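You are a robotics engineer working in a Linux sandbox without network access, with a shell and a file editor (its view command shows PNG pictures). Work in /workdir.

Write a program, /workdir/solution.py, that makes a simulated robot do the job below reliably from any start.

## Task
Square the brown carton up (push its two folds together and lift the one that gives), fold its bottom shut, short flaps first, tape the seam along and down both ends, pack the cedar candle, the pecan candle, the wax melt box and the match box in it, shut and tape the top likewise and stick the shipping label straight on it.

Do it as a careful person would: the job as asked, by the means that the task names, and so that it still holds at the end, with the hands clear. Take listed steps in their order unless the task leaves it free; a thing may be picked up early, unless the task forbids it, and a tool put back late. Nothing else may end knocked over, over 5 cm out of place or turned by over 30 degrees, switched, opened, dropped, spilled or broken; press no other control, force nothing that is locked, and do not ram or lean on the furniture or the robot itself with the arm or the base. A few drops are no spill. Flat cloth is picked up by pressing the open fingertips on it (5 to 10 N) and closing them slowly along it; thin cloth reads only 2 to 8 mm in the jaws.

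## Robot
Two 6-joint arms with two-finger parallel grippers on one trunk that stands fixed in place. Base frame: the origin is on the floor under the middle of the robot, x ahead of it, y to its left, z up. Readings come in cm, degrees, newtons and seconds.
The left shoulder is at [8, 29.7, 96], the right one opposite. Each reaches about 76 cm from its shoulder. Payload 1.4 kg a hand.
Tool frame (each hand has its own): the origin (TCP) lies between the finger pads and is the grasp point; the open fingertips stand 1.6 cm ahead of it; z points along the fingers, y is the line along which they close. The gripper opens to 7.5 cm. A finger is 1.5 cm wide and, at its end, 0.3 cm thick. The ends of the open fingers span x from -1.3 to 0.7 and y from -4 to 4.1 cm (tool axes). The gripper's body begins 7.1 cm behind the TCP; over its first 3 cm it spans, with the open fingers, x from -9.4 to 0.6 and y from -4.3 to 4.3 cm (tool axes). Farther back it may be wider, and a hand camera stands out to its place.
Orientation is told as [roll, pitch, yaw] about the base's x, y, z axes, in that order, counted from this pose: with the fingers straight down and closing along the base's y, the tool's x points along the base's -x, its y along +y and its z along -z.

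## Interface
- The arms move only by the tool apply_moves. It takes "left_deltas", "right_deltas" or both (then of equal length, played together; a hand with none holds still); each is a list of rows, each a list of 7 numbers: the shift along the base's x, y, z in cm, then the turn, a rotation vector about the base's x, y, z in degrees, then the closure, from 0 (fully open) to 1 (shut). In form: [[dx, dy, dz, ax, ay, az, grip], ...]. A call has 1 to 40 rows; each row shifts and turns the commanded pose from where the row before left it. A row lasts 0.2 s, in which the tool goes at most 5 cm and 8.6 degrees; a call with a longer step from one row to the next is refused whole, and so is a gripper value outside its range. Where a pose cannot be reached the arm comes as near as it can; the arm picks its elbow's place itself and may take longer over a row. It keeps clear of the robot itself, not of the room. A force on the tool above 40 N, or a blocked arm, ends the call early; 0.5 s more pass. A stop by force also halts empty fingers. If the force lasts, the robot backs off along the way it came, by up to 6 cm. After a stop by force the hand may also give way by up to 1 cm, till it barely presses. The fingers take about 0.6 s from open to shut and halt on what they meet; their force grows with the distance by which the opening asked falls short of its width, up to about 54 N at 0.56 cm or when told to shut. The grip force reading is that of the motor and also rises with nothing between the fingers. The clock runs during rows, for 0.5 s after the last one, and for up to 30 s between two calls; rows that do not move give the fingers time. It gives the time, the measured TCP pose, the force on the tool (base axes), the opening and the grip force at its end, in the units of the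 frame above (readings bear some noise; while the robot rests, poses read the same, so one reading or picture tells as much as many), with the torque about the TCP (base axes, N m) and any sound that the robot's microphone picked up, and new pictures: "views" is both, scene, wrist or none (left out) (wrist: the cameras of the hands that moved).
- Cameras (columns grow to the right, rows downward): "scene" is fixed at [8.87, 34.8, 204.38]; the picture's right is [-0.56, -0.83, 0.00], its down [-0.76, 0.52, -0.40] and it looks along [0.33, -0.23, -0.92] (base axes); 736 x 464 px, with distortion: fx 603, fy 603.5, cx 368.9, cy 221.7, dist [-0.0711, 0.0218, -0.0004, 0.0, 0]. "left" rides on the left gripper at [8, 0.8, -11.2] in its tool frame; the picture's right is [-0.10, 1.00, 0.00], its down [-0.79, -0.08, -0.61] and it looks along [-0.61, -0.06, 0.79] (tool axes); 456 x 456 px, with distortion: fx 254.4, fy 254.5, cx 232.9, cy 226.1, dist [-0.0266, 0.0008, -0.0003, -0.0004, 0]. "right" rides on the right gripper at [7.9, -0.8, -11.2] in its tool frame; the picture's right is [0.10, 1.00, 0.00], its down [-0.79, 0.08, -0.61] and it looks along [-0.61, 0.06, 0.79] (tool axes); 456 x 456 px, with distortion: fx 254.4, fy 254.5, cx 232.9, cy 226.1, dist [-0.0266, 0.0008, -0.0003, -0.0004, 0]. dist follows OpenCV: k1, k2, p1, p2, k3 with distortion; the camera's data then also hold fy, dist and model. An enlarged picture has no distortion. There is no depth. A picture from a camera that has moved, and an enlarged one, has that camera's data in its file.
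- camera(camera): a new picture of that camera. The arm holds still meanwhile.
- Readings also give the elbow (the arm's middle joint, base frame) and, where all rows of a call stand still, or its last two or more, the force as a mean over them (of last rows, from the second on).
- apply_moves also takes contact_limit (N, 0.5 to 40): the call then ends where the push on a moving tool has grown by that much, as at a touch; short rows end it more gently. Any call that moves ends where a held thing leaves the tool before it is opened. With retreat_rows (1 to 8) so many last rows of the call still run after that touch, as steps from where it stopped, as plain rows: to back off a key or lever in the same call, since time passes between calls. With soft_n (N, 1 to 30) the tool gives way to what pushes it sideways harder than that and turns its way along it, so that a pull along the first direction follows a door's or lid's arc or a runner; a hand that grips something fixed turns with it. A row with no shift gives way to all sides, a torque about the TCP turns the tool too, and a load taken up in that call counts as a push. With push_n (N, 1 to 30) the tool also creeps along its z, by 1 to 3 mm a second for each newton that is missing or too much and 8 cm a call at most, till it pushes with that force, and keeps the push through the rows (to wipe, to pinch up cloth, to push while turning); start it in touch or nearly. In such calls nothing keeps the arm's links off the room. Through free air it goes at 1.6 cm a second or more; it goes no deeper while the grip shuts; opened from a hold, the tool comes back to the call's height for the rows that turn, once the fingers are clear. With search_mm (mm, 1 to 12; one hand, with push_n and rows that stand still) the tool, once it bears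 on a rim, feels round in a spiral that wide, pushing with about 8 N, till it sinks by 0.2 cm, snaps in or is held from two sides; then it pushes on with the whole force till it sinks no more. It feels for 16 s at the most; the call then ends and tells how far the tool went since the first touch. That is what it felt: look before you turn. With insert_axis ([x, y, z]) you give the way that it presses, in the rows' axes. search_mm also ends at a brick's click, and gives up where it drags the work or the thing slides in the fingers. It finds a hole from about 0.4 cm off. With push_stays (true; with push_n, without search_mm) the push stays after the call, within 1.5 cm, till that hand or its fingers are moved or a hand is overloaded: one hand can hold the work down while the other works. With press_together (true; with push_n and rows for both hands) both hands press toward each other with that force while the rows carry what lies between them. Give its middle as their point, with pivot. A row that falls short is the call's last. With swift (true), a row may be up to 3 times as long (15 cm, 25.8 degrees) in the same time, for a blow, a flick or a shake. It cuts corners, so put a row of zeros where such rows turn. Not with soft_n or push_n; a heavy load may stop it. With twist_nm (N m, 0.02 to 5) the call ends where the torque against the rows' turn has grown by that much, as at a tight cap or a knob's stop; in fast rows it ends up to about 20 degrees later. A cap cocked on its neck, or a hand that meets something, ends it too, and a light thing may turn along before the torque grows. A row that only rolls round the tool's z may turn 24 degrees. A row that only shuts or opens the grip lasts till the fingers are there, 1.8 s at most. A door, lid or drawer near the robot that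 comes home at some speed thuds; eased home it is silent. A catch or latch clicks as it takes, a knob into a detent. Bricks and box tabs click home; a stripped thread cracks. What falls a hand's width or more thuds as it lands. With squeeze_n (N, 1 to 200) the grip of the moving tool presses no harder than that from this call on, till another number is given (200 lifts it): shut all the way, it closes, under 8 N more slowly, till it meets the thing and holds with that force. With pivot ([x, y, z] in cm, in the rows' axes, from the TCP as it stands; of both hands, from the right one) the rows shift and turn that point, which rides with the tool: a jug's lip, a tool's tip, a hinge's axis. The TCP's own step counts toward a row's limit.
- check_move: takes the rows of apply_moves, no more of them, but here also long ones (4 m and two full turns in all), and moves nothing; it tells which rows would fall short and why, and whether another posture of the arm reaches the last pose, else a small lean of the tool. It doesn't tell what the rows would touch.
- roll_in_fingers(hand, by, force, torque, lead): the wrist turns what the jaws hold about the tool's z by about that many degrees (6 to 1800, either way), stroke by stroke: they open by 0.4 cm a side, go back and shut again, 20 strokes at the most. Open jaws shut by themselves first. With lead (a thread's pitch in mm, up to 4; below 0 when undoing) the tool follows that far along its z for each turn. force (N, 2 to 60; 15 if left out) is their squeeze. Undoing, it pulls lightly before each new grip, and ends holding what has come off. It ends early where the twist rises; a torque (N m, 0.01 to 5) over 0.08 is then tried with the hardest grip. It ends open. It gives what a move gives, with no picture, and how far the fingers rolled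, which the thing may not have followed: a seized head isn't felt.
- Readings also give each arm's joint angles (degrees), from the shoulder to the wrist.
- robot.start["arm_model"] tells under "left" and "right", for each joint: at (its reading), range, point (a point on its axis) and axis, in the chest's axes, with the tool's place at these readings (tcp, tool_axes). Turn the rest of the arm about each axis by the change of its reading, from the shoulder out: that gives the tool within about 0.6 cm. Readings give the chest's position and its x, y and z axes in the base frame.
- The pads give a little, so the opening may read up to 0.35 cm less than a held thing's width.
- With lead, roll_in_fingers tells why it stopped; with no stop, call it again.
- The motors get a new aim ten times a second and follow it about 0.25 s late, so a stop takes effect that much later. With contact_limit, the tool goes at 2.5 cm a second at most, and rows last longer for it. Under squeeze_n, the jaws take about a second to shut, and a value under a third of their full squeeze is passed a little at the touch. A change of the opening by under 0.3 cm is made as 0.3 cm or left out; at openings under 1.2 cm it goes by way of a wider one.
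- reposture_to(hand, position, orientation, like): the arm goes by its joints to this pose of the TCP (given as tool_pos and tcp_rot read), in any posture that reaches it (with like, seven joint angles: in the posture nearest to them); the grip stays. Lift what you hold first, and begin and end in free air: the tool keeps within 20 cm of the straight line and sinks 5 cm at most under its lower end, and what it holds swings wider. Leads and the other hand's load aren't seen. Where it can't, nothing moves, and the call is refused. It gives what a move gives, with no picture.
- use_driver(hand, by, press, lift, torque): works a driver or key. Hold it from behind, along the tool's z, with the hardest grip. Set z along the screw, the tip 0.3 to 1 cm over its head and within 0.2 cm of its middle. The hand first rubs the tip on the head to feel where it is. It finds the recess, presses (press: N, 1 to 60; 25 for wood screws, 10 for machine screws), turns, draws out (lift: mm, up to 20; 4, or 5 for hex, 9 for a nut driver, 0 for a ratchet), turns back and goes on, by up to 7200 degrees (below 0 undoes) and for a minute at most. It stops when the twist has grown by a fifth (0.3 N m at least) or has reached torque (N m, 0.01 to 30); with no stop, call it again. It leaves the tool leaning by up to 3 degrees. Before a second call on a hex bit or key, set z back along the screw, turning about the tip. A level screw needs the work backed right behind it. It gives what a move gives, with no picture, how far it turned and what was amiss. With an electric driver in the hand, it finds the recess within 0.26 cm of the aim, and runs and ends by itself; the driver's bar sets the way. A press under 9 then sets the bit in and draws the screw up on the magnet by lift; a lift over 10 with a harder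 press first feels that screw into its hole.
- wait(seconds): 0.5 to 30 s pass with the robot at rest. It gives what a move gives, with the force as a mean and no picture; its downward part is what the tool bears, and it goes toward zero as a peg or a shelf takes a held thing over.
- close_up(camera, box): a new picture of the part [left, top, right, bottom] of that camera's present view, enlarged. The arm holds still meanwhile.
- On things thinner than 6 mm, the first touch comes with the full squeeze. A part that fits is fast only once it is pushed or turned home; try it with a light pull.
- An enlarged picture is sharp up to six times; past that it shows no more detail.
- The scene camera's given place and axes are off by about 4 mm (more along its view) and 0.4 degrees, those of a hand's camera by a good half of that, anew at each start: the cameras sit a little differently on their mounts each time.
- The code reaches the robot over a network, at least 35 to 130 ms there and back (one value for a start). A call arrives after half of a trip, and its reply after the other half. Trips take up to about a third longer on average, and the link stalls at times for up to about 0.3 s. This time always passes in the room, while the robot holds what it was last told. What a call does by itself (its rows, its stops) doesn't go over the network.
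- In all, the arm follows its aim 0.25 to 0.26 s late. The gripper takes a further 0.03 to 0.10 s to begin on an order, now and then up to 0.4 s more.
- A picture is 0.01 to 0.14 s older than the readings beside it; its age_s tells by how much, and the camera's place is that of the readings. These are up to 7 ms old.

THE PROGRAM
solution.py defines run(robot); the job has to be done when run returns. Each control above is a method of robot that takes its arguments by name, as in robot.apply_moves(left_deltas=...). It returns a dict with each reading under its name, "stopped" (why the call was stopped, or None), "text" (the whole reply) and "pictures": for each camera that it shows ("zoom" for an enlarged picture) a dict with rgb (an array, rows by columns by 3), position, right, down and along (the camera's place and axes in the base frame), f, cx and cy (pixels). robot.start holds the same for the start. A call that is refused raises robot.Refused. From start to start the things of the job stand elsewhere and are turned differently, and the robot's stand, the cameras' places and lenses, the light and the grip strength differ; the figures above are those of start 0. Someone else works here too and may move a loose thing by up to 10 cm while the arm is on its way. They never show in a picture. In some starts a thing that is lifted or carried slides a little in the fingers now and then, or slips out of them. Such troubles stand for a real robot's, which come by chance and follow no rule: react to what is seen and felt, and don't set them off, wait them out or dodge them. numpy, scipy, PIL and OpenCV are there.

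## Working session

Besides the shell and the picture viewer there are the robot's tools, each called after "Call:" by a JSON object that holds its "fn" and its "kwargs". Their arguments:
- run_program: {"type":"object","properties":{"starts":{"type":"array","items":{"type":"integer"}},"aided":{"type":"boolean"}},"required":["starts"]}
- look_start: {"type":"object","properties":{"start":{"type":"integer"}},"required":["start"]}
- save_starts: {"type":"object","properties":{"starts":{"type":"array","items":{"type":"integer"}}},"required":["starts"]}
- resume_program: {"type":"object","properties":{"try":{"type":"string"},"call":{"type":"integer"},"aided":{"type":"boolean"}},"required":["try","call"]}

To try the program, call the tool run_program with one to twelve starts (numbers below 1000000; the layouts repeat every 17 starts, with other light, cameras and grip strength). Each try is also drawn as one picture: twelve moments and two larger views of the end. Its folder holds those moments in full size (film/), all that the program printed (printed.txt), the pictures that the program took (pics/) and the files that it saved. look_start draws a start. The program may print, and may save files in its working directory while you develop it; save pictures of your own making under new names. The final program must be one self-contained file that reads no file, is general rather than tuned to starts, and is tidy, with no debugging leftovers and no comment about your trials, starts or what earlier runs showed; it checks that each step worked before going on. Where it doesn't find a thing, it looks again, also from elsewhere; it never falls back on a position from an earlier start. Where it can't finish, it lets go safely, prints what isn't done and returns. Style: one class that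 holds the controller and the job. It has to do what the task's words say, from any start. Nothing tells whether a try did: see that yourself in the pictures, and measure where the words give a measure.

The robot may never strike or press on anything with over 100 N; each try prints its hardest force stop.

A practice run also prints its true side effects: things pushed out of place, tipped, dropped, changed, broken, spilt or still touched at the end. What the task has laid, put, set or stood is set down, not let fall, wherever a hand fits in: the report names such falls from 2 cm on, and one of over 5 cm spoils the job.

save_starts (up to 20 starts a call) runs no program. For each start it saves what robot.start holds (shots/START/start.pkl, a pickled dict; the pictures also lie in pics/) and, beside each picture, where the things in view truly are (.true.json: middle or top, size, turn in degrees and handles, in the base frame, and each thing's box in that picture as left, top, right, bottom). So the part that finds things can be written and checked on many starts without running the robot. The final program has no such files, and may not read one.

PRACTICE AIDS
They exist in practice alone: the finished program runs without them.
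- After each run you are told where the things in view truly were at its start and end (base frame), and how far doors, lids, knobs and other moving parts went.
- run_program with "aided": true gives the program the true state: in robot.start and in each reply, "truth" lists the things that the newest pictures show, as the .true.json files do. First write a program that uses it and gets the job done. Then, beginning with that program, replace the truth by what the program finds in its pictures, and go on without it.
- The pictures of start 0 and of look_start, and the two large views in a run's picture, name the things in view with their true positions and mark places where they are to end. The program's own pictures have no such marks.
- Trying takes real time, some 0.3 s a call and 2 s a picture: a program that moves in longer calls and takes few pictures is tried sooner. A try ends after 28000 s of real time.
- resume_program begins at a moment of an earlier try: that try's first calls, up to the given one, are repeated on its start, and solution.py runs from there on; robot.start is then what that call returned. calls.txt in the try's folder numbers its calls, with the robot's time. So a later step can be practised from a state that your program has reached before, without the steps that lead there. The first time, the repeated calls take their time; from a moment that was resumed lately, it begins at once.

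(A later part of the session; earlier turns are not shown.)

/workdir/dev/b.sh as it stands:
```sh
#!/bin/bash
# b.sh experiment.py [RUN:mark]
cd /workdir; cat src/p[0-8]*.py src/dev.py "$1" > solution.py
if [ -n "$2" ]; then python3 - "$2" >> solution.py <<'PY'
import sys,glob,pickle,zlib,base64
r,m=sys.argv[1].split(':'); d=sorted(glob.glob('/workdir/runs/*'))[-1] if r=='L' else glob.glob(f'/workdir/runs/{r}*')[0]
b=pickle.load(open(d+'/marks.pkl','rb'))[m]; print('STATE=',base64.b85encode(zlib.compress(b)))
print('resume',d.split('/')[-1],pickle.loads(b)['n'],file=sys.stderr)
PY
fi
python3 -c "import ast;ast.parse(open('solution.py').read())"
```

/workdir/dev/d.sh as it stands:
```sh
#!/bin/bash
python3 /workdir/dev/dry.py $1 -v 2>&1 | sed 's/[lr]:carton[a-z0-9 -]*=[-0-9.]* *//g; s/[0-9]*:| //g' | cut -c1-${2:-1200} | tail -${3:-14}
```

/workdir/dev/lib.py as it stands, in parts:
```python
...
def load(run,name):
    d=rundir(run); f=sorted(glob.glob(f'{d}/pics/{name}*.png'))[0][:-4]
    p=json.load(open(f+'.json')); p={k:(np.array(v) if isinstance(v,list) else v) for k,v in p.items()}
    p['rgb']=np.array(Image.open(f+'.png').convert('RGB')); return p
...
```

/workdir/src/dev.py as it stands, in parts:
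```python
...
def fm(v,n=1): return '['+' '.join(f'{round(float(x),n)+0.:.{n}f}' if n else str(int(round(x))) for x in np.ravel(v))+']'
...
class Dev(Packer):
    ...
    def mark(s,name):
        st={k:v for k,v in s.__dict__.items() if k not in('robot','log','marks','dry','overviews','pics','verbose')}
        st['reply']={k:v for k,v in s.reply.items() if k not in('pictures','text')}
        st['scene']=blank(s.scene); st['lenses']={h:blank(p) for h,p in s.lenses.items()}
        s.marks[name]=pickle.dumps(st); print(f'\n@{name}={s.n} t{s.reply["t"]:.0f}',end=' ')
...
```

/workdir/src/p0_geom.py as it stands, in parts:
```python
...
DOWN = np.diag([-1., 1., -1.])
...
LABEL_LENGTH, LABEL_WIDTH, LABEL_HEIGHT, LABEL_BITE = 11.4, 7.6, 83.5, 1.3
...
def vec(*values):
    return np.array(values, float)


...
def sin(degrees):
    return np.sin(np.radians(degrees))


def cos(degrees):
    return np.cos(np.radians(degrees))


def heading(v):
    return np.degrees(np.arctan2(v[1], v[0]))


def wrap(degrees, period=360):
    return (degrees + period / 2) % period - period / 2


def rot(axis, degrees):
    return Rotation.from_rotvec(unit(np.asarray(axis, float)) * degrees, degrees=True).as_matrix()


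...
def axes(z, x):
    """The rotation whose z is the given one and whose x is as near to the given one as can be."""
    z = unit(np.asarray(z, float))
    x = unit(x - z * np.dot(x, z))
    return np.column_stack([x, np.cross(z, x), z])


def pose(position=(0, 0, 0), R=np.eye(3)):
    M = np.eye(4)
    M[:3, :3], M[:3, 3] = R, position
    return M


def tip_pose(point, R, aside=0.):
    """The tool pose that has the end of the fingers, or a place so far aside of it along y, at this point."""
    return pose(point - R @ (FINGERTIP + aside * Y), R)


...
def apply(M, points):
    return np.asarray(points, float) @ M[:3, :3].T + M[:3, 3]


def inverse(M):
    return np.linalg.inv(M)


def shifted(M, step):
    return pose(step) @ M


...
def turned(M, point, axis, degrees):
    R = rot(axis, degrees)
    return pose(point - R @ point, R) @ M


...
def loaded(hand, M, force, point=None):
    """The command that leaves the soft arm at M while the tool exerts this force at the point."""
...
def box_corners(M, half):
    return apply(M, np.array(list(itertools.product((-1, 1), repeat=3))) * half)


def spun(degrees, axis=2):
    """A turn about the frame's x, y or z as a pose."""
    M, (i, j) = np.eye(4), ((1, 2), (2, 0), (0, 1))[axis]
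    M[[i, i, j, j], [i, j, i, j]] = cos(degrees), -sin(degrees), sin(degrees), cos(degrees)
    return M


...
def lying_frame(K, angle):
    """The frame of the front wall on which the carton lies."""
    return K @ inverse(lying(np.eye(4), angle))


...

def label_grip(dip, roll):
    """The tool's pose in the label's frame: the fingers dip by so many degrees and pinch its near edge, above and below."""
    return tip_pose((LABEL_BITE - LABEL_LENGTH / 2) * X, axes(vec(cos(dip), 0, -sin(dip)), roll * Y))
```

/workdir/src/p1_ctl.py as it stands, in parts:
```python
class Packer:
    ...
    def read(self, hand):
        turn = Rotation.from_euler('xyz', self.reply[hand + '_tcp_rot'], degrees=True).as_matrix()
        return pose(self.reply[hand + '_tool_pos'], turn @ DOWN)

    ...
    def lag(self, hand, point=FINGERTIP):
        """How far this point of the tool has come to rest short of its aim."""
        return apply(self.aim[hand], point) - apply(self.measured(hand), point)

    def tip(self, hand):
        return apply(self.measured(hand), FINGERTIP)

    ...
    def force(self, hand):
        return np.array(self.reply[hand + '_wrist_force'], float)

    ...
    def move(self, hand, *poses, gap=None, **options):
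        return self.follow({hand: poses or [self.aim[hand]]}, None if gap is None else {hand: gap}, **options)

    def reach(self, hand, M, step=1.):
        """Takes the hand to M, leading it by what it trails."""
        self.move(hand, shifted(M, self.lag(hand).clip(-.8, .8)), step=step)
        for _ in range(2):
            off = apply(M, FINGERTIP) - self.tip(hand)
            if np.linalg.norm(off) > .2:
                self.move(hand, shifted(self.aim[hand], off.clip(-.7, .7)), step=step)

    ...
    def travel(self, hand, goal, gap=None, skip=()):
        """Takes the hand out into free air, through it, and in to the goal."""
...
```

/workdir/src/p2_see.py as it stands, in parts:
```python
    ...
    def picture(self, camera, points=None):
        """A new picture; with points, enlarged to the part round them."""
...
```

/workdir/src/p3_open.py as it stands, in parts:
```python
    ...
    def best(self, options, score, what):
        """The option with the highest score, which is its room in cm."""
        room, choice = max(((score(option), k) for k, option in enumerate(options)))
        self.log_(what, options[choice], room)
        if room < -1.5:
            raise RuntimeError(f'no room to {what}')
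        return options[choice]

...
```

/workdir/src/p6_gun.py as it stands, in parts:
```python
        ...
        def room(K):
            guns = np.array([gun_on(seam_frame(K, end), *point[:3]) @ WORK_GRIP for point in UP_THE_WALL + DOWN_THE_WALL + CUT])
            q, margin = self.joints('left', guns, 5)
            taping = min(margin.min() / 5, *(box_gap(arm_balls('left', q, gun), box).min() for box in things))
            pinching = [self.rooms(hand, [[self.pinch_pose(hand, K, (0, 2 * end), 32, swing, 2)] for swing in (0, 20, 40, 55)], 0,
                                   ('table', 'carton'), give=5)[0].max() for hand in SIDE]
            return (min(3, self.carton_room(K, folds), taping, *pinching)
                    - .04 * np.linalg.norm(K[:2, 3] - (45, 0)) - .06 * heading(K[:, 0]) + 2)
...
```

```bash
cd /workdir && cat src/p7_pack.py src/dev.py; cat dev/f9.py dev/f10.py; ls dev runs | tr '\n' ' '
```

```text
    # ---- packing

    def packing_place(self):
        """Where the open carton stands so that the left hand reaches all the berths in it."""
        near = self.work_place(1)

        def room(K):
            poses = [[K @ fingers_inside(name, BERTHS[name][0], y, 1)] for name in ITEMS for y in (-3.5, .8)]
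            reach = self.rooms('left', poses, 6, ('table', 'carton', 'item'))[0].min()
            pinch = [self.rooms(hand, [[self.pinch_pose(hand, K, (0, 2), 32, swing, 3)] for swing in (-20, 0, 20, 40)], 0,
                                ('table', 'carton'), give=5)[0].max() for hand in SIDE]
            return (min(2, self.carton_room(K), reach, *pinch) - .03 * np.linalg.norm(K[:2, 3] - near[:2, 3])
                    - .005 * heading(K[:, 0]))
        return self.best([standing(pose((x, y, 0), rot(Z, yaw)), self.folds) for x in range(35, 48, 2)
                          for y in range(-6, 10, 3) for yaw in (40, 50, 60, 70)], room, 'pack the carton')

    def grip_style(self, name, M, tilts):
        """The most room that the hand has to take the thing at M with one of these tilts, and the style that gives it."""
        styles = np.array(list(itertools.product(range(0, 360, 10 if 'candle' in name else 180), tilts, range(-16, 17, 4))))
        paths = [[backed(at, 8), backed(at, 3), at, shifted(at, 6 * Z)] for style in styles for at in [M @ item_grip(name, *style)]]
        room = lambda *skip: self.rooms('left', paths, ITEMS[name][2][1] + 1.8, ('table', 'tray', *skip))[0]
        score = (np.minimum(room('item').clip(max=1.5), room('item ' + name) + 1.2) - np.abs(styles) @ (0, .01, .03)
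                 - .02 * np.abs(styles[:, 2] - lean_inside(name, BERTHS[name][1])))
        return score.max(), styles[score.argmax()]

    def find_item(self, name):
        """Looks for the thing where it was, and then farther round."""
        last = self.items[name][:3, 3].copy()
        self.seek('left', lambda picture: self.see_items(picture, [name]), [last], name)

    def grasp(self, name, at, style):
        """Shuts the fingers on the thing. Gives the hand's pose in its frame, or None if it is not between them."""
        self.reach('left', at)
        self.move('left', gap=0, hold=6, squeeze_n=ITEM_SQUEEZE)
        self.note_('grip ' + name[:3], style, hs=['left'], p=at[:3, 3], half=9)
        if not self.holds('left', ITEMS[name][2][1]):
            return None
        grip = item_grip(name, 0, *style[1:]) @ pose(apply(inverse(at), self.measured('left')[:3, 3]) * (1, 0, 1))
        self.load['left'] = moved_balls(inverse(grip), item_balls(name))
        return grip

    def take_item(self, name, tilts):
        """Takes the thing and lifts it. Gives the hand's pose in its frame, or None if it is not in the hand."""
        before = self.items[name]
        _, style = self.grip_style(name, before, tilts)
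        self.travel('left', backed(before @ item_grip(name, *style), 9), gap=ITEMS[name][2][1] + 1.9)
        if not self.see_items(self.picture('left'), [name]):
            return self.find_item(name)
        if steps_between(before, self.items[name], 2, 15) > 1:
            return None
        at = self.items[name] @ item_grip(name, *style)
        self.move('left', backed(at, 3), step=1.5)
        grip = self.grasp(name, at, style)
        if grip is None:
            self.move('left', backed(at, 9), gap=7.5, step=1)
        else:
            del self.world['item ' + name]
            self.move('left', shifted(at, 7 * Z), step=1.2)
            self.irep(name, grip)
        return grip

    def holds(self, hand, width):
        return -.7 < self.gap(hand) - width < .9

    def set_down(self, name, at):
        """Lowers the held thing from just above this pose of the hand till it stands, and opens the fingers a little."""
        self.reach('left', shifted(at, .6 * Z), .7)
        self.move('left', shifted(self.aim['left'], -(1.1 + max(self.lag('left')[2], 0)) * Z), step=.5)
        self.move('left', gap=max(self.gap('left'), ITEMS[name][2][1]) + .9, hold=3)
        self.load['left'] = np.zeros((0, 4))

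    def restage(self, name):
        """Sets the thing down nearer by, turned so that it can be taken with the grip that its berth needs."""
        grip = self.take_item(name, range(-40, 41, 10))
        if grip is None:
            return
        middle = self.world['tray'][0]

        def room(M):
            setting = self.rooms('left', [[M @ grip, shifted(M @ grip, 6 * Z)]], 7, ('table', 'tray'))[0][0]
            return min(setting, self.grip_style(name, M, [tilt_inside(abs(BERTHS[name][0]))])[0]) if setting > -2 else setting
        M = self.best([pose((*apply(middle, (x, y, 0))[:2], self.items[name][2, 3]), rot(Z, yaw)) for x in (-4, 0, 4)
                       for y in (-3.5, 0, 3.5) for yaw in range(0, 360, 30)], room, f'turn the {name}')
        self.travel('left', shifted(M @ grip, 5 * Z))
        self.set_down(name, M @ grip)
        self.move('left', backed(M @ grip, 7), step=1)
        self.place_item(name, M)

    def way_in(self, at, gap):
        """Poses that lead down to this one in the carton, each as clear as can be of the walls and of the goods."""
        K = self.carton
        boxes = [box for part, box in carton_plates(K, self.folds).items() if not part.endswith('-1')]
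        boxes += [(K @ M, ITEMS[other][2] / 2) for other, M in self.packed.items()]
        steps = self.random.uniform(-1, 1, (600, 4)) * self.random.random((600, 1)) ** .5 * (1.6, 1.6, 8, 6)
        turns = Rotation.from_rotvec(steps[:, 2:] @ K[:3, :2].T, degrees=True).as_matrix()
        way, rooms = [at], []
        for rise in (.8, *[2.4] * 8):
            poses = np.array([pose(way[-1][:3, 3] + K[:3, :3] @ (*step[:2], rise), R @ way[-1][:3, :3]) for step, R in zip(steps, turns)])
            q, margin = self.joints('left', poses)
            balls = self.balls('left', q, gap)
            room = np.array([margin / 3, *(box_gap(balls, box) for box in boxes)])
            k = np.argmin(np.exp(-2 * room.clip(-5)).sum(0) + steps ** 2 @ (.01, .01, .0005, .0005))
            way.append(poses[k])
            rooms.append(room[:, k].min())
        self.log_('in', [], rooms[:4])
        return way[:0:-1]

    def enter(self, inside, gap, opening=None):
        """Takes the hand down to just above this pose in the carton's frame. Gives that pose in the base frame."""
        for _ in self.till_still():
            self.travel('left', self.way_in(self.carton @ inside, gap)[0], gap=opening)
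        way = self.way_in(self.carton @ inside, gap)
        for part in (way[:2], way[2:5], way[5:7], way[7:]):
            self.move('left', *(shifted(M, self.lag('left').clip(-.8, .8) * (1, 1, 0)) for M in part), step=1)
        return self.carton @ inside

    def leave(self, at, name):
        """Takes the hand up out of the carton, and sees where the thing lies in it."""
        self.move('left', *self.way_in(at, self.gap('left'))[::-1], step=1.2)
        self.carton_moved()
        if not self.see_packed(name) and not self.search_carton(name):
            self.packed.pop(name, None)

    def see_packed(self, wanted):
        """Notes where the left hand's camera shows the goods in the carton. False if it does not show the wanted one."""
        picture, seen = self.picture('left'), []
        for name in {*self.packed, wanted}:
            M, score = top_of(picture, name, self.carton @ pose(FLOOR * Z), (LENGTH / 2 + .5, WIDTH / 2 + .5))
            if score > (.35 if name == wanted else .5):
                self.packed[name] = shifted(M, FLOOR * Z)
                seen.append(name)
        self.inside(seen)
        return wanted in seen

    def search_carton(self, name):
        """Looks into the open carton from both of its ends. True if the thing is seen in it."""
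        for turn, x, y in ('wax melt box', 3, 0), ('wax melt box', 0, -3), ('match box', -1, 0), ('match box', 2, -3):
            self.travel('left', self.carton @ pose(y * Y) @ fingers_inside(turn, x, -2, 21), gap=0)
            if self.see_packed(name):
                return True
        return False

    def put_in(self, name, grip):
        """Lowers the thing that the hand holds onto the carton's floor, and takes the hand out again."""
        at = self.enter(berth(name, grip), ITEMS[name][2][1])
        self.irep(name, grip)
        self.set_down(name, at)
        self.irep(name, grip)
        self.packed[name] = pose((*BERTHS[name][:2], FLOOR + ITEMS[name][2][2] / 2))
        self.leave(at, name)

    def shove(self, name):
        """Pushes the thing along the carton's floor to a long wall, with the back of one finger."""
        (side, _, goal), M, half = BERTHS[name], self.packed[name], ITEMS[name][2] / 2
        way = np.sign(goal)
        first, last = M[1, 3] - way * (half[1] + 1.35) - .35, goal - way * (half[1] + .2) - .2
        end = np.clip(last, -1.8, 0)
        x = np.sign(side) * max(1.2 * M[0, 3] * np.sign(side) - .1, 1.8)
        finger = lambda y: fingers_inside(name, x, y, max(1, 2 * half[2] - 1.8))
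        self.reach('left', self.enter(finger(first), 0, opening=0))
        self.irep(name, np.eye(4))
        self.reach('left', self.carton @ finger(end), .5)
        self.move('left', gap=2 * abs(last - end), hold=3)
        self.irep(name, np.eye(4))
        self.move('left', self.carton @ finger(end - .5 * way), gap=0)
        self.leave(self.carton @ finger(end - .5 * way), name)

    def pack(self, name):
        for _ in range(6):
            tilts = [tilt_inside(abs(BERTHS[name][0]))]
            if name in self.packed:
                if abs(BERTHS[name][2]) - abs(self.packed[name][1, 3]) < 1:
                    return
                self.shove(name)
            elif self.grip_style(name, self.items[name], tilts)[0] < -.5:
                self.restage(name)
            elif (grip := self.take_item(name, tilts)) is not None:
                self.put_in(name, grip)
        raise RuntimeError(f'the {name} does not go into the carton')

# ================= development only =================
import pickle,time
np.set_printoptions(precision=2, suppress=True, linewidth=200)
KPTS={'brown carton':('centre',(0,-7.42,0)),'brown carton back wall':('centre',(0,7.42,0)),'brown carton left wall':('centre',(10.68,0,0)),'brown carton right wall':('centre',(-10.68,0,0))}
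for _e,_s in (('top',1),('bottom',-1)):
    for _n,_p in (('front',(0,-7.42,5.1)),('back',(0,7.42,5.1)),('left',(10.68,0,4.7)),('right',(-10.68,0,4.7))): KPTS[f'brown carton {_n} {_e} flap']=('pivot',(_p[0],_p[1],_s*_p[2]))
OFF={0:(0,0),1:(-10,-5),2:(5,-5),3:(5,5),4:(0,5),5:(5,-5),6:(-5,0),7:(-5,0),8:(-10,-5),9:(-10,0),10:(0,-5),11:(-5,-5),12:(-5,5),13:(-5,5),14:(-10,-5),15:(0,-5),16:(0,10)}
def rpy(r,p,y): return Rotation.from_euler('xyz',[r,p,y],degrees=True).as_matrix()@DOWN
def fm(v,n=1): return '['+' '.join(f'{round(float(x),n)+0.:.{n}f}' if n else str(int(round(x))) for x in np.ravel(v))+']'
def blank(p): return {**p,'rgb':np.zeros_like(p['rgb'])}
class Dev(Packer):
    pics=False; verbose=True
    def __init__(s,robot):
        s.T={}; s.now={}; s.n=0; s.dry=type(robot).__name__=='Dry'; s.log=[]; s.marks={}; s.robot=robot
        if 'STATE' in globals():
            import base64,zlib; s.__dict__.update(pickle.loads(zlib.decompress(base64.b85decode(STATE))))
        else: s.note(robot.start); super().__init__(robot)
        if s.dry: robot.ctl=s
        s.__dict__.setdefault('packed',{})
    def mark(s,name):
        st={k:v for k,v in s.__dict__.items() if k not in('robot','log','marks','dry','overviews','pics','verbose')}
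        st['reply']={k:v for k,v in s.reply.items() if k not in('pictures','text')}
        st['scene']=blank(s.scene); st['lenses']={h:blank(p) for h,p in s.lenses.items()}
        s.marks[name]=pickle.dumps(st); print(f'\n@{name}={s.n} t{s.reply["t"]:.0f}',end=' ')
    def note(s,r):
        if r.get('truth'): s.now={t['name']:t for t in r['truth']}; s.T.update(s.now)
    def call(s,name,**a):
        r=super().call(name,**a); s.n+=1; s.note(r); s.log.append({'n':s.n,'call':name,**{k:v for k,v in r.items() if k not in('pictures','text')}})
        short=[(k[:5],r[k]) for k in r if 'out of reach' in k]
        if r.get('stopped') or short: print(f'  #{s.n} STOP',r.get('stopped'),short)
        if 'sound' in ' '.join(r): print(f'  #{s.n} SOUND',[r[k] for k in r if 'sound' in k])
        return r
    def placed(s,camera,picture):
        p=super().placed(camera,picture)
        if s.log and not s.dry and picture['rgb'].any() and picture is not s.scene and picture['rgb'] is not s.lenses.get(camera,s.scene)['rgb']:
            s.log[-1]['pic']={**p,'rgb':cv2.imencode('.jpg',p['rgb'],[1,96,cv2.IMWRITE_JPEG_SAMPLING_FACTOR,cv2.IMWRITE_JPEG_SAMPLING_FACTOR_444])[1]}
            s.log[-1]['st']=dict(cam=camera,K=s.carton,folds=dict(s.folds),angle=s.angle,M={h:s.measured(h) for h in SIDE},grip=getattr(s,'grip',None))
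        return p
    def ang(s,n): return s.now.get('brown carton '+n,{}).get('now')
    def lw(s): return s.ang('left wall') or s.ang('right wall') or (180-s.ang('back wall') if s.ang('back wall') else 90)
    def K(s):
        th=s.lw(); a=[];b=[]
        for t in s.now.values():
            if t['name'] in KPTS: k,p=KPTS[t['name']]; a.append((p[0]-p[1]*cos(th),p[1]*sin(th),p[2])); b.append(t[k])
        a=np.array(a,float);b=np.array(b,float)
        if len(a)<3 or np.linalg.svd(a-a.mean(0))[1][1]<3: return None
        R=Rotation.align_vectors(b-b.mean(0),a-a.mean(0))[0].as_matrix()
        return pose(b.mean(0)-R@a.mean(0),R)
    def state(s):
        o=sorted(''.join(w[0] for w in n.split()[2:4])+f"{t['now']:.0f}" for n,t in s.now.items() if 'flap' in n and abs(t['now'])>2.5)
        K=s.K()
        if K is not None: o.append(f"w{s.lw():.0f} K{fm(K[:3,3])} x{heading(K[:3,0]):.0f}"+(f" tilt{fm(K[2,:3],2)}" if np.abs(K[2,:3]).max()<.9995 else ''))
        return ' '.join(o)
    def seen_(s,q,n):
        K=s.K(); e=''
        if K is not None: e=f'err{fm(s.carton[:3,3]-K[:3,3])}{wrap(heading(s.carton[:,0])-heading(K[:,0])):.0f},{s.angle-s.lw():.0f}'
        if s.verbose: print(f'#{s.n} saw q{q:.2f}/{n}',' '.join(f'{w[0]}{"tb"[e_<0]}{a:.0f}' for (w,e_),a in s.folds.items() if 3<a and a not in(90,92)),e,'|',s.changed())
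    def say(s,tag,hs=tuple(SIDE),extra=''):
        o=f'#{s.n} {tag}'
        for h in hs: o+=f" |{h[0]} {fm(s.tip(h))} F{fm(s.force(h),0)}"+(f' g{s.gap(h):.1f}' if s.gap(h)>.05 else '')
        print(o,extra)
    def snap(s,tag,p=None,half=20,hs=tuple(SIDE)):
        p=s.carton[:3,3] if p is None else p
        pic=s.picture('scene',box_corners(pose(p),vec(half,half,half/2))*1.); s.say(tag,hs,s.changed()); return pic
    def note_(s,tag,*extra,hs=tuple(SIDE),p=None,half=15):
        if s.pics and not s.dry: s.snap(f'{tag}'+''.join(' '+fm(e) for e in extra),p,half,hs)
    def log_(s,what,o,room):
        o=np.array(o,float)
        if s.verbose: print(f'<{what}:',(fm(o[:3,3])+f'{heading(o[:,0]):.0f}') if o.shape==(4,4) else fm(o,0),fm(room)[1:-1]+'>',end=' ')
    def changed(s):
        now=s.state(); was=getattr(s,'was',''); s.was=now
        import re; sp=lambda t: re.findall(r'[^ \[]+(?:\[[^\]]*\])?',t)
        return ' '.join(w for w in sp(now) if w not in sp(was))
    def tapes(s): return ' '.join(str({k:v for k,v in t.items() if k not in('box',)}) for n,t in s.now.items() if 'tape' in n and 'gun' not in n)
    def rep(s,tag,S):
        if s.dry or not s.pics: return
        s.picture('scene',box_corners(pose(S[:3,3]),vec(20,20,8))); L=inverse(S)@s.measured('left')@inverse(s.grip)
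        K=s.K(); o=''
        if K is not None:
            e=np.sign(K[2,2]); d=s.shift if hasattr(s,'shift') else vec(.6,.55,0)
            H=gun_true(s,shifted(s.measured('left')@inverse(s.grip),-d)); T=inverse(seam_frame(K,e))@H
            o=f"true{fm(apply(T,ROLLER))} l{np.degrees(np.arctan2(T[0,0],-T[2,0])):.0f} s{np.degrees(np.arcsin(T[2,2])):.0f} y{np.degrees(np.arcsin(T[0,2])):.0f}"
        print(f'#{s.n}',tag,fm(apply(L,ROLLER)),o,'F',fm(S[:3,:3].T@s.force('left'),0),s.changed())
    def irep(s,name,grip,M=None):
        if s.dry or not s.pics: return
        s.picture('left'); t=s.now.get(name); me=s.measured('left')@inverse(grip)
        print(f'#{s.n}',name[:3],'at',fm(apply(inverse(s.carton),me[:3,3])),'err',t and fm(me[:3,3]-t['centre']),t and t.get('tilt'),'lag',fm(s.lag('left')),'F',fm(s.force('left'),0),f"g{s.gap('left')}",s.changed())
    def inside(s,seen=()):
        K=s.K(); tr=lambda n: f"={fm(apply(inverse(K),s.now[n]['centre']))}t{s.now[n].get('tilt',0):.0f}" if K is not None and n in s.now else ''
        print(f'#{s.n}',*[f"{n[:3]}{'?'*(n not in seen)}{fm(M[:2,3])}{heading(M[:,0]):.0f}"+tr(n) for n,M in s.packed.items()])
    def gunH(s):
        g=s.T['red tape gun']; R=rot(Z,g['yaw']); return pose(vec(*g['centre'])+R@vec(-2.4,-1.7,0),R)
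    def report_survey(s):
        T=s.T; o=[f"edge {s.edge} board {fm(s.world['board'][0][:2,3]-(9.2,0))} {s.world['board'][1][1]:.0f} bench {fm(s.bench[:2],0)}"]
        if 'red tape gun' in T: H=s.gunH(); o.append(f"gun{fm(s.gun[:2,3]-H[:2,3])}{heading(s.gun[:,0])-heading(H[:,0]):.0f}")
        for n,M in [*s.items.items(),('shipping label',s.label)]:
            if n in T: o.append(n[:3]+fm(M[:2,3]-T[n]['centre'][:2])+('' if 'candle' in n else f"{wrap(heading(M[:,0])-T[n]['yaw'],90):.0f}"))
        print(*o,'cloth' in s.world and fm(s.world['cloth'][0][:2,3]-s.world['cloth'][1][:2],0))
def gun_true(c,H0):
    g=c.now.get('red tape gun')
    if c.dry or not g: return H0
    def H(p): return pose(H0[:3,3]+p[:3],Rotation.from_rotvec(p[3:],degrees=True).as_matrix()@H0[:3,:3])
    def res(p):
        M=H(p)
        return np.r_[(apply(M,(2.4,1.7,0))-g['centre'])/.04,(apply(M,(-6.95,0,0))-g['handles'][0])/.04,wrap(heading(M[:,0])-g['yaw'])*np.hypot(*M[:2,0])/.3,(np.degrees(np.arccos(M[2,2]))-g['tilt'])/.3,p[3:]/15]
    return H(least_squares(res,np.zeros(6)).x)
def run(robot):
    c=(DryDev if type(robot).__name__=='Dry' else Dev)(robot)
    try: experiment(c)
    finally:
        if not c.dry: pickle.dump(c.log,open('replies.pkl','wb')); pickle.dump(c.marks,open('marks.pkl','wb'))
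class DryDev(Dev):
    def look_at_carton(s,*a,**k): return .6
    def see_items(s,p,names=tuple(ITEMS)): return list(names)
    def see_gun(s,p): return True
    def see_packed(s,n):
        s.packed[n]=pose((BERTHS[n][0],BERTHS[n][1+(n in s.packed)],FLOOR+ITEMS[n][2][2]/2)); return True
    def see_grip(s): pass
    def tape_lies(s,*a): super().tape_lies(*a); return True
    def gripped(s,*a): return True
    def holds(s,*a): return True
    def crease(s,f): super().crease(f); s.place_carton(s.carton,{f:92})
    def bend_over(s,f): super().bend_over(f); s.place_carton(s.carton,angle=90)
    def see_label(s,p): return True
    def survey(s):
        i=s.robot.layout; ox,oy=OFF[i]; T=pickle.load(open(f'/workdir/dev/T{i}.pkl','rb')); s.T.update(T)
        s.world['table']=(pose((80+ox,0,56)),vec(50,120,20)); s.edge=30+ox
        s.world['board']=(pose((64.5+ox+9.2,7+oy,89.1),rot(Y,35)),vec(.3,22,16))
        l=T['shipping label']; s.label=pose(l['centre'],rot(Z,l['yaw']+90)); s.world['feeder']=(s.label@pose((1.4,0,-3.75)),vec(7.2,6,3.75))
        for n in ITEMS: s.items[n]=pose(T[n]['centre'],rot(Z,T[n]['yaw'])); s.world['item '+n]=(s.items[n],ITEMS[n][2]/2)
        s.world['tray']=(pose((*np.mean([M[:2,3] for M in s.items.values()],0),76.6),s.items['wax melt box'][:3,:3]),vec(9.5,8.5,.6))
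        s.world['cloth']=(pose((45+ox,72+oy,79.5)),vec(9,13,3.5))
        s.place_gun(s.gunH() if 'red tape gun' in T else pose((46+ox,48.5+oy,78.9),rot(Z,-3))); s.gun_home=s.gun
        s.place_carton(lying(pickle.load(open('/workdir/dev/FL.pkl','rb'))[i],FLAT)); s.bench=vec(s.edge+17.3,s.carton[1,3],TABLE)
        for h in SIDE: s.park(h)
def experiment(c):
    c.pics=True; c.verbose=False
    if quarters(c.carton): c.stand_carton(c.packing_place()); c.mark('flipped')
    c.park('right',c.carton[:3,3])
    for n in ITEMS:
        c.pack(n); c.mark(n[:3])
    c.verbose=True; c.pics=False
    c.fold_shut(1); c.mark('folded')
def experiment(c):
    c.folds[('left',1)]=90
    c.tape_shut(1); c.mark('taped'); c.put_gun_back(); c.look_at_carton(); c.mark('home')
dev: FL.pkl T0.pkl T1.pkl T10.pkl T11.pkl T12.pkl T13.pkl T14.pkl T15.pkl T16.pkl T2.pkl T3.pkl T4.pkl T5.pkl T6.pkl T7.pkl T8.pkl T9.pkl b.sh board.png cal.py cal2.py cal3.py cal4.py cal5.py cal6.py core.py d.sh dev_old.py dry.py e1.py e10.py e11.py e12.py e13.py e14.py e15.py e16.py e17.py e18.py e19.py e2.py e20.py e21.py e22.py e23.py e24.py e3.py e4.py e5.py e6.py e7.py e8.py e9.py f1.py f10.py f2.py f3.py f4.py f5.py f6.py f7.py f8.py f9.py fik.py g.py g1.py gun.png h1.py lib.py m0.png m12.png m6.png mkset.py mont.py near.py o.png o1.png pk.py pk2.py pk3.py pk4.py pk5.py replay.py rl.py s2.py s3.py s4.py s5.py set.pkl show.py srch.py t.py tf.py tools.py w1.py  runs: 002_start0 003_start0 004_start3 005_start0 006_start0 007_start0 008_start0 009_start7 010_start9 011_start5 012_start5 013_start5 014_start5 015_start5 016_start5 017_start5 018_start5 019_start5 020_start5 021_start5 022_start5 023_start8 024_start5 025_start5 026_start10 026_start5 026_start8 027_start10 027_start5 028_start5 029_start5 030_start5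 031_start5 032_start5 033_start5 034_start5 035_start5 036_start5 037_start5 038_start5 039_start5 040_start5 041_start5 042_start5 043_start5 044_start5 045_start5 046_start5 047_start5 048_start5 049_start5 050_start5 051_start5 053_start22 053_start5 054_start5 055_start5 056_start5 057_start5 058_start5 059_start5 060_start5 061_start5 062_start5 063_start5 064_start5 065_start5 066_start5 067_start5 068_start5 069_start5 070_start5 
```

```bash
cd /workdir && cat runs/070_start5/printed.txt | tail -12 | cut -c1-300; cat dev/show.py dev/dry.py; python3 dev/show.py 070 48 51 57 60 61 h400 c3
```

```text
<label: [25 -1] 0.8> #46 before |r [43.9 -32.0 83.5] F[-1 0 1] g3.0 [49.3 -35.9 83.5] y-118.0 t0 z[83.4, 83.6] s[7.6, 11.4, 0.0]
#49 at |r [46.3 -33.4 83.5] F[-2 0 2] g3.0 [49.3 -35.9 83.5] y-118.0 t0 z[83.4, 83.6] s[7.6, 11.4, 0.0]
#52 shut |r [46.6 -33.4 84.4] F[-2 2 3] [49.5 -36.0 84.3] y-118.0 t0 z[83.5, 85.1] s[7.6, 11.4, 0.0]

@shut=52 t82 #55 up3 |r [46.2 -33.4 86.3] F[0 0 -1] [49.1 -35.9 85.2] y-118.0 t18 z[83.5, 87.0] s[7.6, 11.4, 0.0]
#58 up7 |r [47.3 -34.1 89.9] F[-1 1 -2] [49.4 -36.2 87.2] y-118.0 t39 z[83.8, 90.6] s[7.6, 11.4, 0.0]
#61 up13 |r [48.7 -34.7 95.7] F[-1 0 -2] [50.8 -36.8 92.9] y-118.0 t40 z[89.6, 96.3] s[7.6, 11.4, 0.0]

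@up=61 t88 
exec(open('/workdir/dev/lib.py').read())
a=sys.argv[1:]; o={'h':400,'c':3}
for k in o:
    for x in a[1:]:
        if x[0]==k: o[k]=int(x[1:]); a.remove(x)
show(a[0],list(map(int,a[1:])),o['h'],o['c'])
#!/usr/bin/env python3
"""kinematic dry run of solution.py: dry.py START | dry.py RUN:CALL [-v]"""
import io,contextlib,os,sys
exec(open('/workdir/dev/lib.py').read())
class Dry:
    class Refused(Exception): pass
    def __init__(s,arg):
        i=s.layout=int(arg)%17; s.start=pickle.load(open(f'/workdir/shots/{i}/start.pkl','rb')); s.start['truth']=list(truth_of(i).values())
        if 'STATE' in ns:
            import base64,zlib; st=pickle.loads(zlib.decompress(base64.b85decode(ns['STATE']))); s.start.update(st['reply']); s.start['truth']=list(st['now'].values())
        s.n=0; s.msg=[]; s.ctl=None
        s.M={h:pose(s.start[h+'_tool_pos'],rpy(*s.start[h+'_tcp_rot'])) for h in SIDE}; s.g={h:s.start[h+'_finger_gap'] for h in SIDE}
        if 'STATE' in ns: s.M=dict(st['sent'])
    def sag(s,h):
        w,p=s.ctl.weight[h]; return loaded(h,s.M[h],-w*Z,apply(s.M[h],p)) if w else s.M[h]
    def reply(s):
        r=dict(s.start); r['stopped']=None; r['text']=''
        for k in [k for k in r if 'out of reach' in k]: del r[k]
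        for h in SIDE:
            M=s.sag(h); r[h+'_tool_pos']=list(M[:3,3]); r[h+'_tcp_rot']=list(Rotation.from_matrix(M[:3,:3]@DOWN).as_euler('xyz',degrees=True)); r[h+'_finger_gap']=s.g[h]
        r['pictures']=dict(s.start['pictures'],zoom=s.start['pictures']['scene']); return r
    def apply_moves(s,left_deltas=None,right_deltas=None,**kw):
        s.n+=1; D={h:d for h,d in zip(SIDE,(left_deltas,right_deltas)) if d}; W={}; c=s.ctl
        def w(k,v,lim):
            if v<lim: W[k]=min(W.get(k,99),round(float(v),1))
        for i in range(len(next(iter(D.values())))):
            for h,d in D.items():
                r=d[i]; assert np.linalg.norm(r[:3])<=5 and np.linalg.norm(r[3:6])<=8.6
                s.M[h]=pose(s.M[h][:3,3]+r[:3],Rotation.from_rotvec(r[3:6],degrees=True).as_matrix()@s.M[h][:3,:3]); s.g[h]=7.5*(1-r[6])
            Q={h:solve_joints(h,s.sag(h)) for h in SIDE}; B={h:c.balls(h,solve_joints(h,true_pose(h,s.sag(h),c.errors[h]))[0],s.g[h]) for h in SIDE}
            for h in D:
                q,m=Q[h]; w(f'{h[0]}:j{np.minimum(q-JOINT_LOW,JOINT_HIGH-q).argmin()}',m,4)
                for k,b in c.world.items(): w(f'{h[0]}:{k}',box_gap(B[h],b),1.5 if k in("robot","mast") else float(os.environ.get("LIM",.5)))
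            w('arms',arm_gap(B['left'],B['right']),1.5)
        if W: s.msg.append(f'{c.n+1}:'+' '.join(f'{k}={v}' for k,v in W.items()))
        return s.reply()
    def camera(s,**k): s.n+=1; return s.reply()
    close_up=wait=camera
if __name__=='__main__':
    os.chdir('/tmp'); ns={}; exec(open('/workdir/solution.py').read(),ns)
    d=Dry(sys.argv[1])
    try:
        with contextlib.redirect_stdout(sys.stdout if '-v' in sys.argv else io.StringIO()): ns['run'](d)
    finally: print(' | '.join(d.msg) or 'clear', f'({d.n} calls)')
```

View /workdir/dev/o.png

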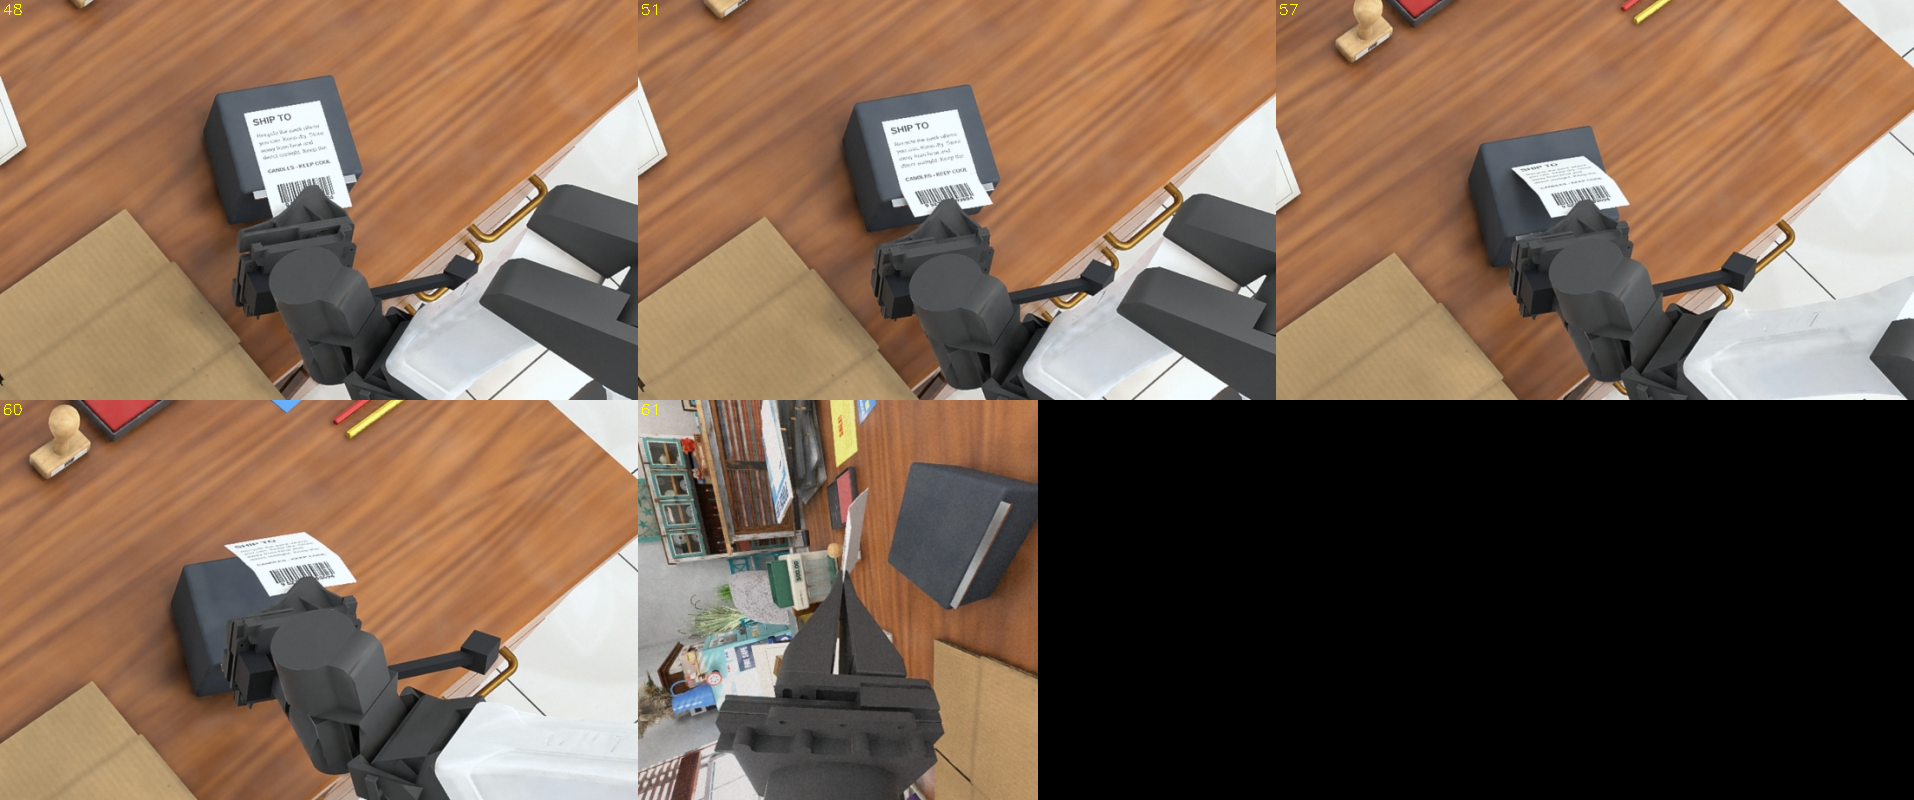

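```bash
cd /workdir && python3 - <<'E'
import pickle
for r in ('069_start5','070_start5'):
    L=pickle.load(open(f'runs/{r}/replies.pkl','rb'))
    T={}
    for x in L:
        for t in x.get('truth') or []: T[t['name']]=t
    print([n for n in T])
    for n,t in T.items():
        if 'label' in n or 'tape' in n: print({k:v for k,v in t.items() if k!='box'})
E
cat dev/lib.py | head -50; ls runs/069_start5
```

```text
['brown carton', 'cedar candle', 'brown carton inside', 'pecan candle', 'wax melt box', 'match box', 'shipping label', 'brown carton back top flap', 'brown carton right top flap', 'brown carton front top flap', 'brown carton left top flap', 'brown carton right wall', 'brown carton back wall', 'brown carton right bottom flap', 'brown carton back bottom flap', 'brown carton front bottom flap', 'red tape gun', 'label feeder', 'teal t-shirt', 'order tray', 'top left desk drawer', 'folded booklet', 'brown carton left wall', 'leaflet', 'brown carton left bottom flap']
{'name': 'shipping label', 'centre': [49.3, -35.9, 83.5], 'size': [7.6, 11.4, 0.0], 'yaw': -118.0, 'tilt': 0, 'foot_top_z': [83.4, 83.6]}
{'name': 'red tape gun', 'centre': [36.4, -8.8, 102.0], 'size': [30.7, 12.5, 5.8], 'yaw': -146.0, 'tilt': 90, 'foot_top_z': [85.5, 118.5], 'handles': [[40.1, -6.3, 110.4]]}
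{'name': 'label feeder', 'centre': [51.6, -37.1, 79.7], 'size': [12.0, 11.8, 7.5], 'yaw': -118.0, 'tilt': 0, 'foot_top_z': [76.0, 83.5]}
['brown carton', 'cedar candle', 'brown carton inside', 'pecan candle', 'wax melt box', 'match box', 'shipping label', 'order tray', 'brown carton left top flap', 'brown carton left wall', 'red tape gun', 'brown carton front top flap', 'brown carton left bottom flap', 'label feeder', 'brown carton front bottom flap', 'leaflet', 'brown carton back bottom flap', 'brown carton back wall', 'brown carton back top flap', 'brown carton right wall', 'brown carton right bottom flap', 'brown carton right top flap']
{'name': 'shipping label', 'centre': [50.8, -36.8, 92.9], 'size': [7.6, 11.4, 0.0], 'yaw': -118.0, 'tilt': 40, 'foot_top_z': [89.6, 96.3]}
{'name': 'red tape gun', 'centre': [53.2, 45.5, 78.9], 'size': [30.7, 12.5, 5.8], 'yaw': -4.0, 'tilt': 0, 'foot_top_z': [76.0, 81.8], 'handles': [[43.8, 44.4, 78.9]]}
{'name': 'label feeder', 'centre': [51.6, -37.1, 79.7], 'size': [12.0, 11.8, 7.5], 'yaw': -118.0, 'tilt': 0, 'foot_top_z': [76.0, 83.5]}
import sys,json,glob,pickle
from PIL import Image
for f in sorted(glob.glob('/workdir/src/p[0-8]*.py')): pass
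exec(''.join(open(f).read() for f in sorted(glob.glob('/workdir/src/p[0-8]*.py')))+open('/workdir/src/dev.py').read())
def rundir(run): return sorted(glob.glob('/workdir/runs/*'))[-1] if run=='L' else (run if '/' in run else glob.glob(f'/workdir/runs/{run}*')[0])
def load(run,name):
    d=rundir(run); f=sorted(glob.glob(f'{d}/pics/{name}*.png'))[0][:-4]
    p=json.load(open(f+'.json')); p={k:(np.array(v) if isinstance(v,list) else v) for k,v in p.items()}
    p['rgb']=np.array(Image.open(f+'.png').convert('RGB')); return p
def ortho(pic,x0,x1,y0,y1,z,k=40,grid=1,M=np.eye(4)):
    xs=x1-(np.arange(int((x1-x0)*k))+.5)/k; ys=y1-(np.arange(int((y1-y0)*k))+.5)/k
    P=apply(M,np.stack(np.broadcast_arrays(xs[:,None],ys[None,:],z),-1))
    uv=project(pic,P).astype(np.float32)
    im=cv2.remap(pic['rgb'],uv[...,0],uv[...,1],cv2.INTER_CUBIC)
    if grid:
        for x in range(int(np.ceil(x0)),int(x1)+1):
            if x%grid: continue
            cv2.putText(im,str(x),(0,int((x1-x)*k)+4),0,.35,(255,255,0))
            for y in range(int(np.ceil(y0)),int(y1)+1):
                if y%grid==0: cv2.circle(im,(int((y1-y)*k),int((x1-x)*k)),1,(0,255,255),-1)
        for y in range(int(np.ceil(y0)),int(y1)+1):
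            if y%grid==0: cv2.putText(im,str(y),(int((y1-y)*k)-7,10),0,.35,(255,255,0))
    return im
def save(*ims,out='/workdir/dev/o.png',cols=None,s=1):
    if s!=1: ims=[cv2.resize(i,None,fx=s,fy=s,interpolation=cv2.INTER_AREA if s<1 else cv2.INTER_CUBIC) for i in ims]
    cols=cols or len(ims); h=max(i.shape[0] for i in ims); w=max(i.shape[1] for i in ims)
    W=np.zeros((h*((len(ims)+cols-1)//cols),w*cols,3),np.uint8)
    for j,i in enumerate(ims):
        if i.ndim==2: i=np.dstack([i]*3)
        W[(j//cols)*h:(j//cols)*h+i.shape[0],(j%cols)*w:(j%cols)*w+i.shape[1]]=i
    Image.fromarray(W).save(out)
def truth_of(i):
    Tt={}
    for c in ['scene','left','right']:
        for t in json.load(open(f'/workdir/shots/{i}/pics/000_{c}.true.json'))['things']: Tt[t['name']]=t
    return Tt
OFF={0:(0,0),1:(-10,-5),2:(5,-5),3:(5,5),4:(0,5),5:(5,-5),6:(-5,0),7:(-5,0),8:(-10,-5),9:(-10,0),10:(0,-5),11:(-5,-5),12:(-5,5),13:(-5,5),14:(-10,-5),15:(0,-5),16:(0,10)}
def overlay(pic,boxes,im=None,col=None,sp=.4):
    im=pic['rgb'].copy() if im is None else im
    n,l,nr,o=visible_edges({"balls":np.zeros((0,4)),**pic},boxes,sp)
    for p,oo in zip(project(pic,on_boxes(boxes,n,l)),o): cv2.circle(im,(int(p[0]*16),int(p[1]*16)),10,col or ((0,255,0) if oo else (0,200,255)),-1,cv2.LINE_AA,4)
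    return im
def shot(i,cam='scene'):
    st=pickle.load(open(f'/workdir/shots/{i}/start.pkl','rb')); p=st['pictures'][cam]
    return {k:np.array(v) if isinstance(v,list) else v for k,v in p.items()},st
def logged(run):
    out={}
    for r in pickle.load(open(rundir(run)+'/replies.pkl','rb')):
        if 'pic' in r: r['pic']['rgb']=cv2.imdecode(r['pic']['rgb'],1)
        out[r['n']]=r
calls.txt
film
film.png
marks.pkl
pics
printed.txt
replies.pkl
solution.py
```

```bash
cd /workdir && python3 - <<'E'
import re
s=open('src/p0_geom.py').read()
i=s.index('def label_grip')
s=s[:i]+'''def label_grip(roll, slid=(0, 0, 0)):
    """The tool's pose in the frame of the label's pinched end. Slid: how far it has shifted along and across, and turned."""
    return pose((*slid[:2], 0)) @ spun(slid[2]) @ tip_pose(np.zeros(3), axes(X, roll * Y))


def label_end(label, dip, raised=0.):
    """The frame of the pinched end of the label, which dips by so many degrees and is raised about the far end by so many."""
    chord = LABEL_LENGTH - LABEL_BITE - np.interp(raised, [20, 45], [0, .2])
    return label @ pose(LABEL_LENGTH / 2 * X + chord * vec(-cos(raised), 0, sin(raised))) @ spun(dip, 1)


def hanging_label(droop):
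    """Points along the sides of the label in the frame of its pinched end, from which it bends down by so many degrees."""
    slopes = droop * (1 - np.linspace(.95, .05, 10) ** 3)
    line = np.cumsum(np.c_[cos(slopes), 0 * slopes, -sin(slopes)], 0) * (LABEL_LENGTH - LABEL_BITE) / 10
    return np.concatenate([np.vstack([-LABEL_BITE * X, line]) + side * LABEL_WIDTH / 2 * Y for side in (-1, 1)])
'''
open('src/p0_geom.py','w').write(s)
E
cat > dev/g2.py <<'E'
def lab(c,tag,T):
    if c.dry: return
    c.picture('scene',box_corners(pose(T[:3,3]),vec(12,12,5))); t=c.now.get('shipping label'); c.picture('right')
    I=inverse(T)
    print(f'#{c.n}',tag,fm(apply(I,c.tip('right'))),fm(T[:3,:3].T@c.force('right'),0),'L',fm(apply(I,c.tip('left'))),t and f"{fm(apply(I,vec(*t['centre'])+(.6,.55,0)))} y{wrap(t['yaw']+90-heading(T[:,0]),180):.0f} t{t['tilt']} z{t['foot_top_z']}")
def experiment(c):
    flat=lying_frame(c.carton,c.angle)
    T=pose(apply(flat,(0,-7,.9)))@spun(35); c.Tg=T
    G=label_grip(-1); D=30
    at=lambda a,dz=0,dx=0: shifted(label_end(T@pose(dx*X),D,a)@G,dz*Z)
    print(fm(T[:3,3]),c.room('right',[at(43,3),at(43),at(4)],0,('arm','carton')))
    c.travel('right',at(43,3)); c.reach('right',at(43,2)); lab(c,'hover',T); c.mark('hover')
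    for a in (43,30,17,4):
        c.reach('right',at(a),.5); lab(c,f'a{a}',T)
    c.mark('laid')
    R=lambda st: T[:3,:3]@rot(Y,-st[1])@rot(X,st[2])@rot(Z,st[0])@DOWN
    fin=lambda st,x,y,h: tip_pose(apply(T,(x,y,h)),R(st))
    st=c.best(list(itertools.product(range(0,360,45),(0,15,30),(0,-15,-30))),lambda st:min(3,c.room('left',[fin(st,5,0,0),fin(st,-2,0,0)],0,('carton','table')))-.01*st[1]+.01*st[2],'wipe')
    c.travel('left',fin(st,4.5,0,3),gap=0); c.reach('left',fin(st,4.5,0,1.5))
    off=c.lag('left')*(1,1,0)
    c.move('left',loaded('left',shifted(fin(st,4.5,0,0),off),-6*Z),step=.6); lab(c,'press',T)
    c.move('left',loaded('left',shifted(fin(st,-1.5,0,0),off),-6*Z-2*T[:3,0]),step=.6); lab(c,'wiped',T); c.mark('wiped')
    c.move('right',shifted(c.aim['right'],.4*Z),gap=1.3,hold=3); lab(c,'open',T)
    for dx in (-1.5,-3,-6):
        c.move('right',at(4,.4,dx),step=.4); lab(c,f'back{dx}',T)
    c.mark('out')
E
dev/b.sh dev/g2.py 070:up; dev/d.sh 5
```

```text
[46.5 -3.4 76.9] 1.2686346654640586

@hover=63 t88 
@laid=67 t88 <wipe: [270 0 -15] 1.5> 
@wiped=72 t88 
@out=76 t88 67:r:robot=1.3 | 71:l:table=-1.7 | 72:l:table=-1.7 arms=0.3 | 73:r:robot=1.3 arms=-0.2 | 74:r:robot=0.1 arms=0.1 | 75:r:robot=-1.1 | 76:r:robot=-3.4 (15 calls)resume 070_start5 61
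```

```bash
cd /workdir && sed -i 's/(0,-7,.9)/(4,-5,.9)/; s/(-1.5,-3,-6)/(-1.5,-3,-5)/' dev/g2.py && dev/b.sh dev/g2.py 070:up; dev/d.sh 5
```

```text
[50.6 -1.5 76.9] 1.3496365742480236

@hover=63 t88 
@laid=67 t88 <wipe: [270 0 -30] 1.4> 
@wiped=72 t88 
@out=76 t88 71:l:table=-2.5 | 72:l:table=-2.5 arms=0.5 | 73:arms=0.2 | 74:arms=0.5 | 76:r:robot=1.2 (15 calls)resume 070_start5 61
```

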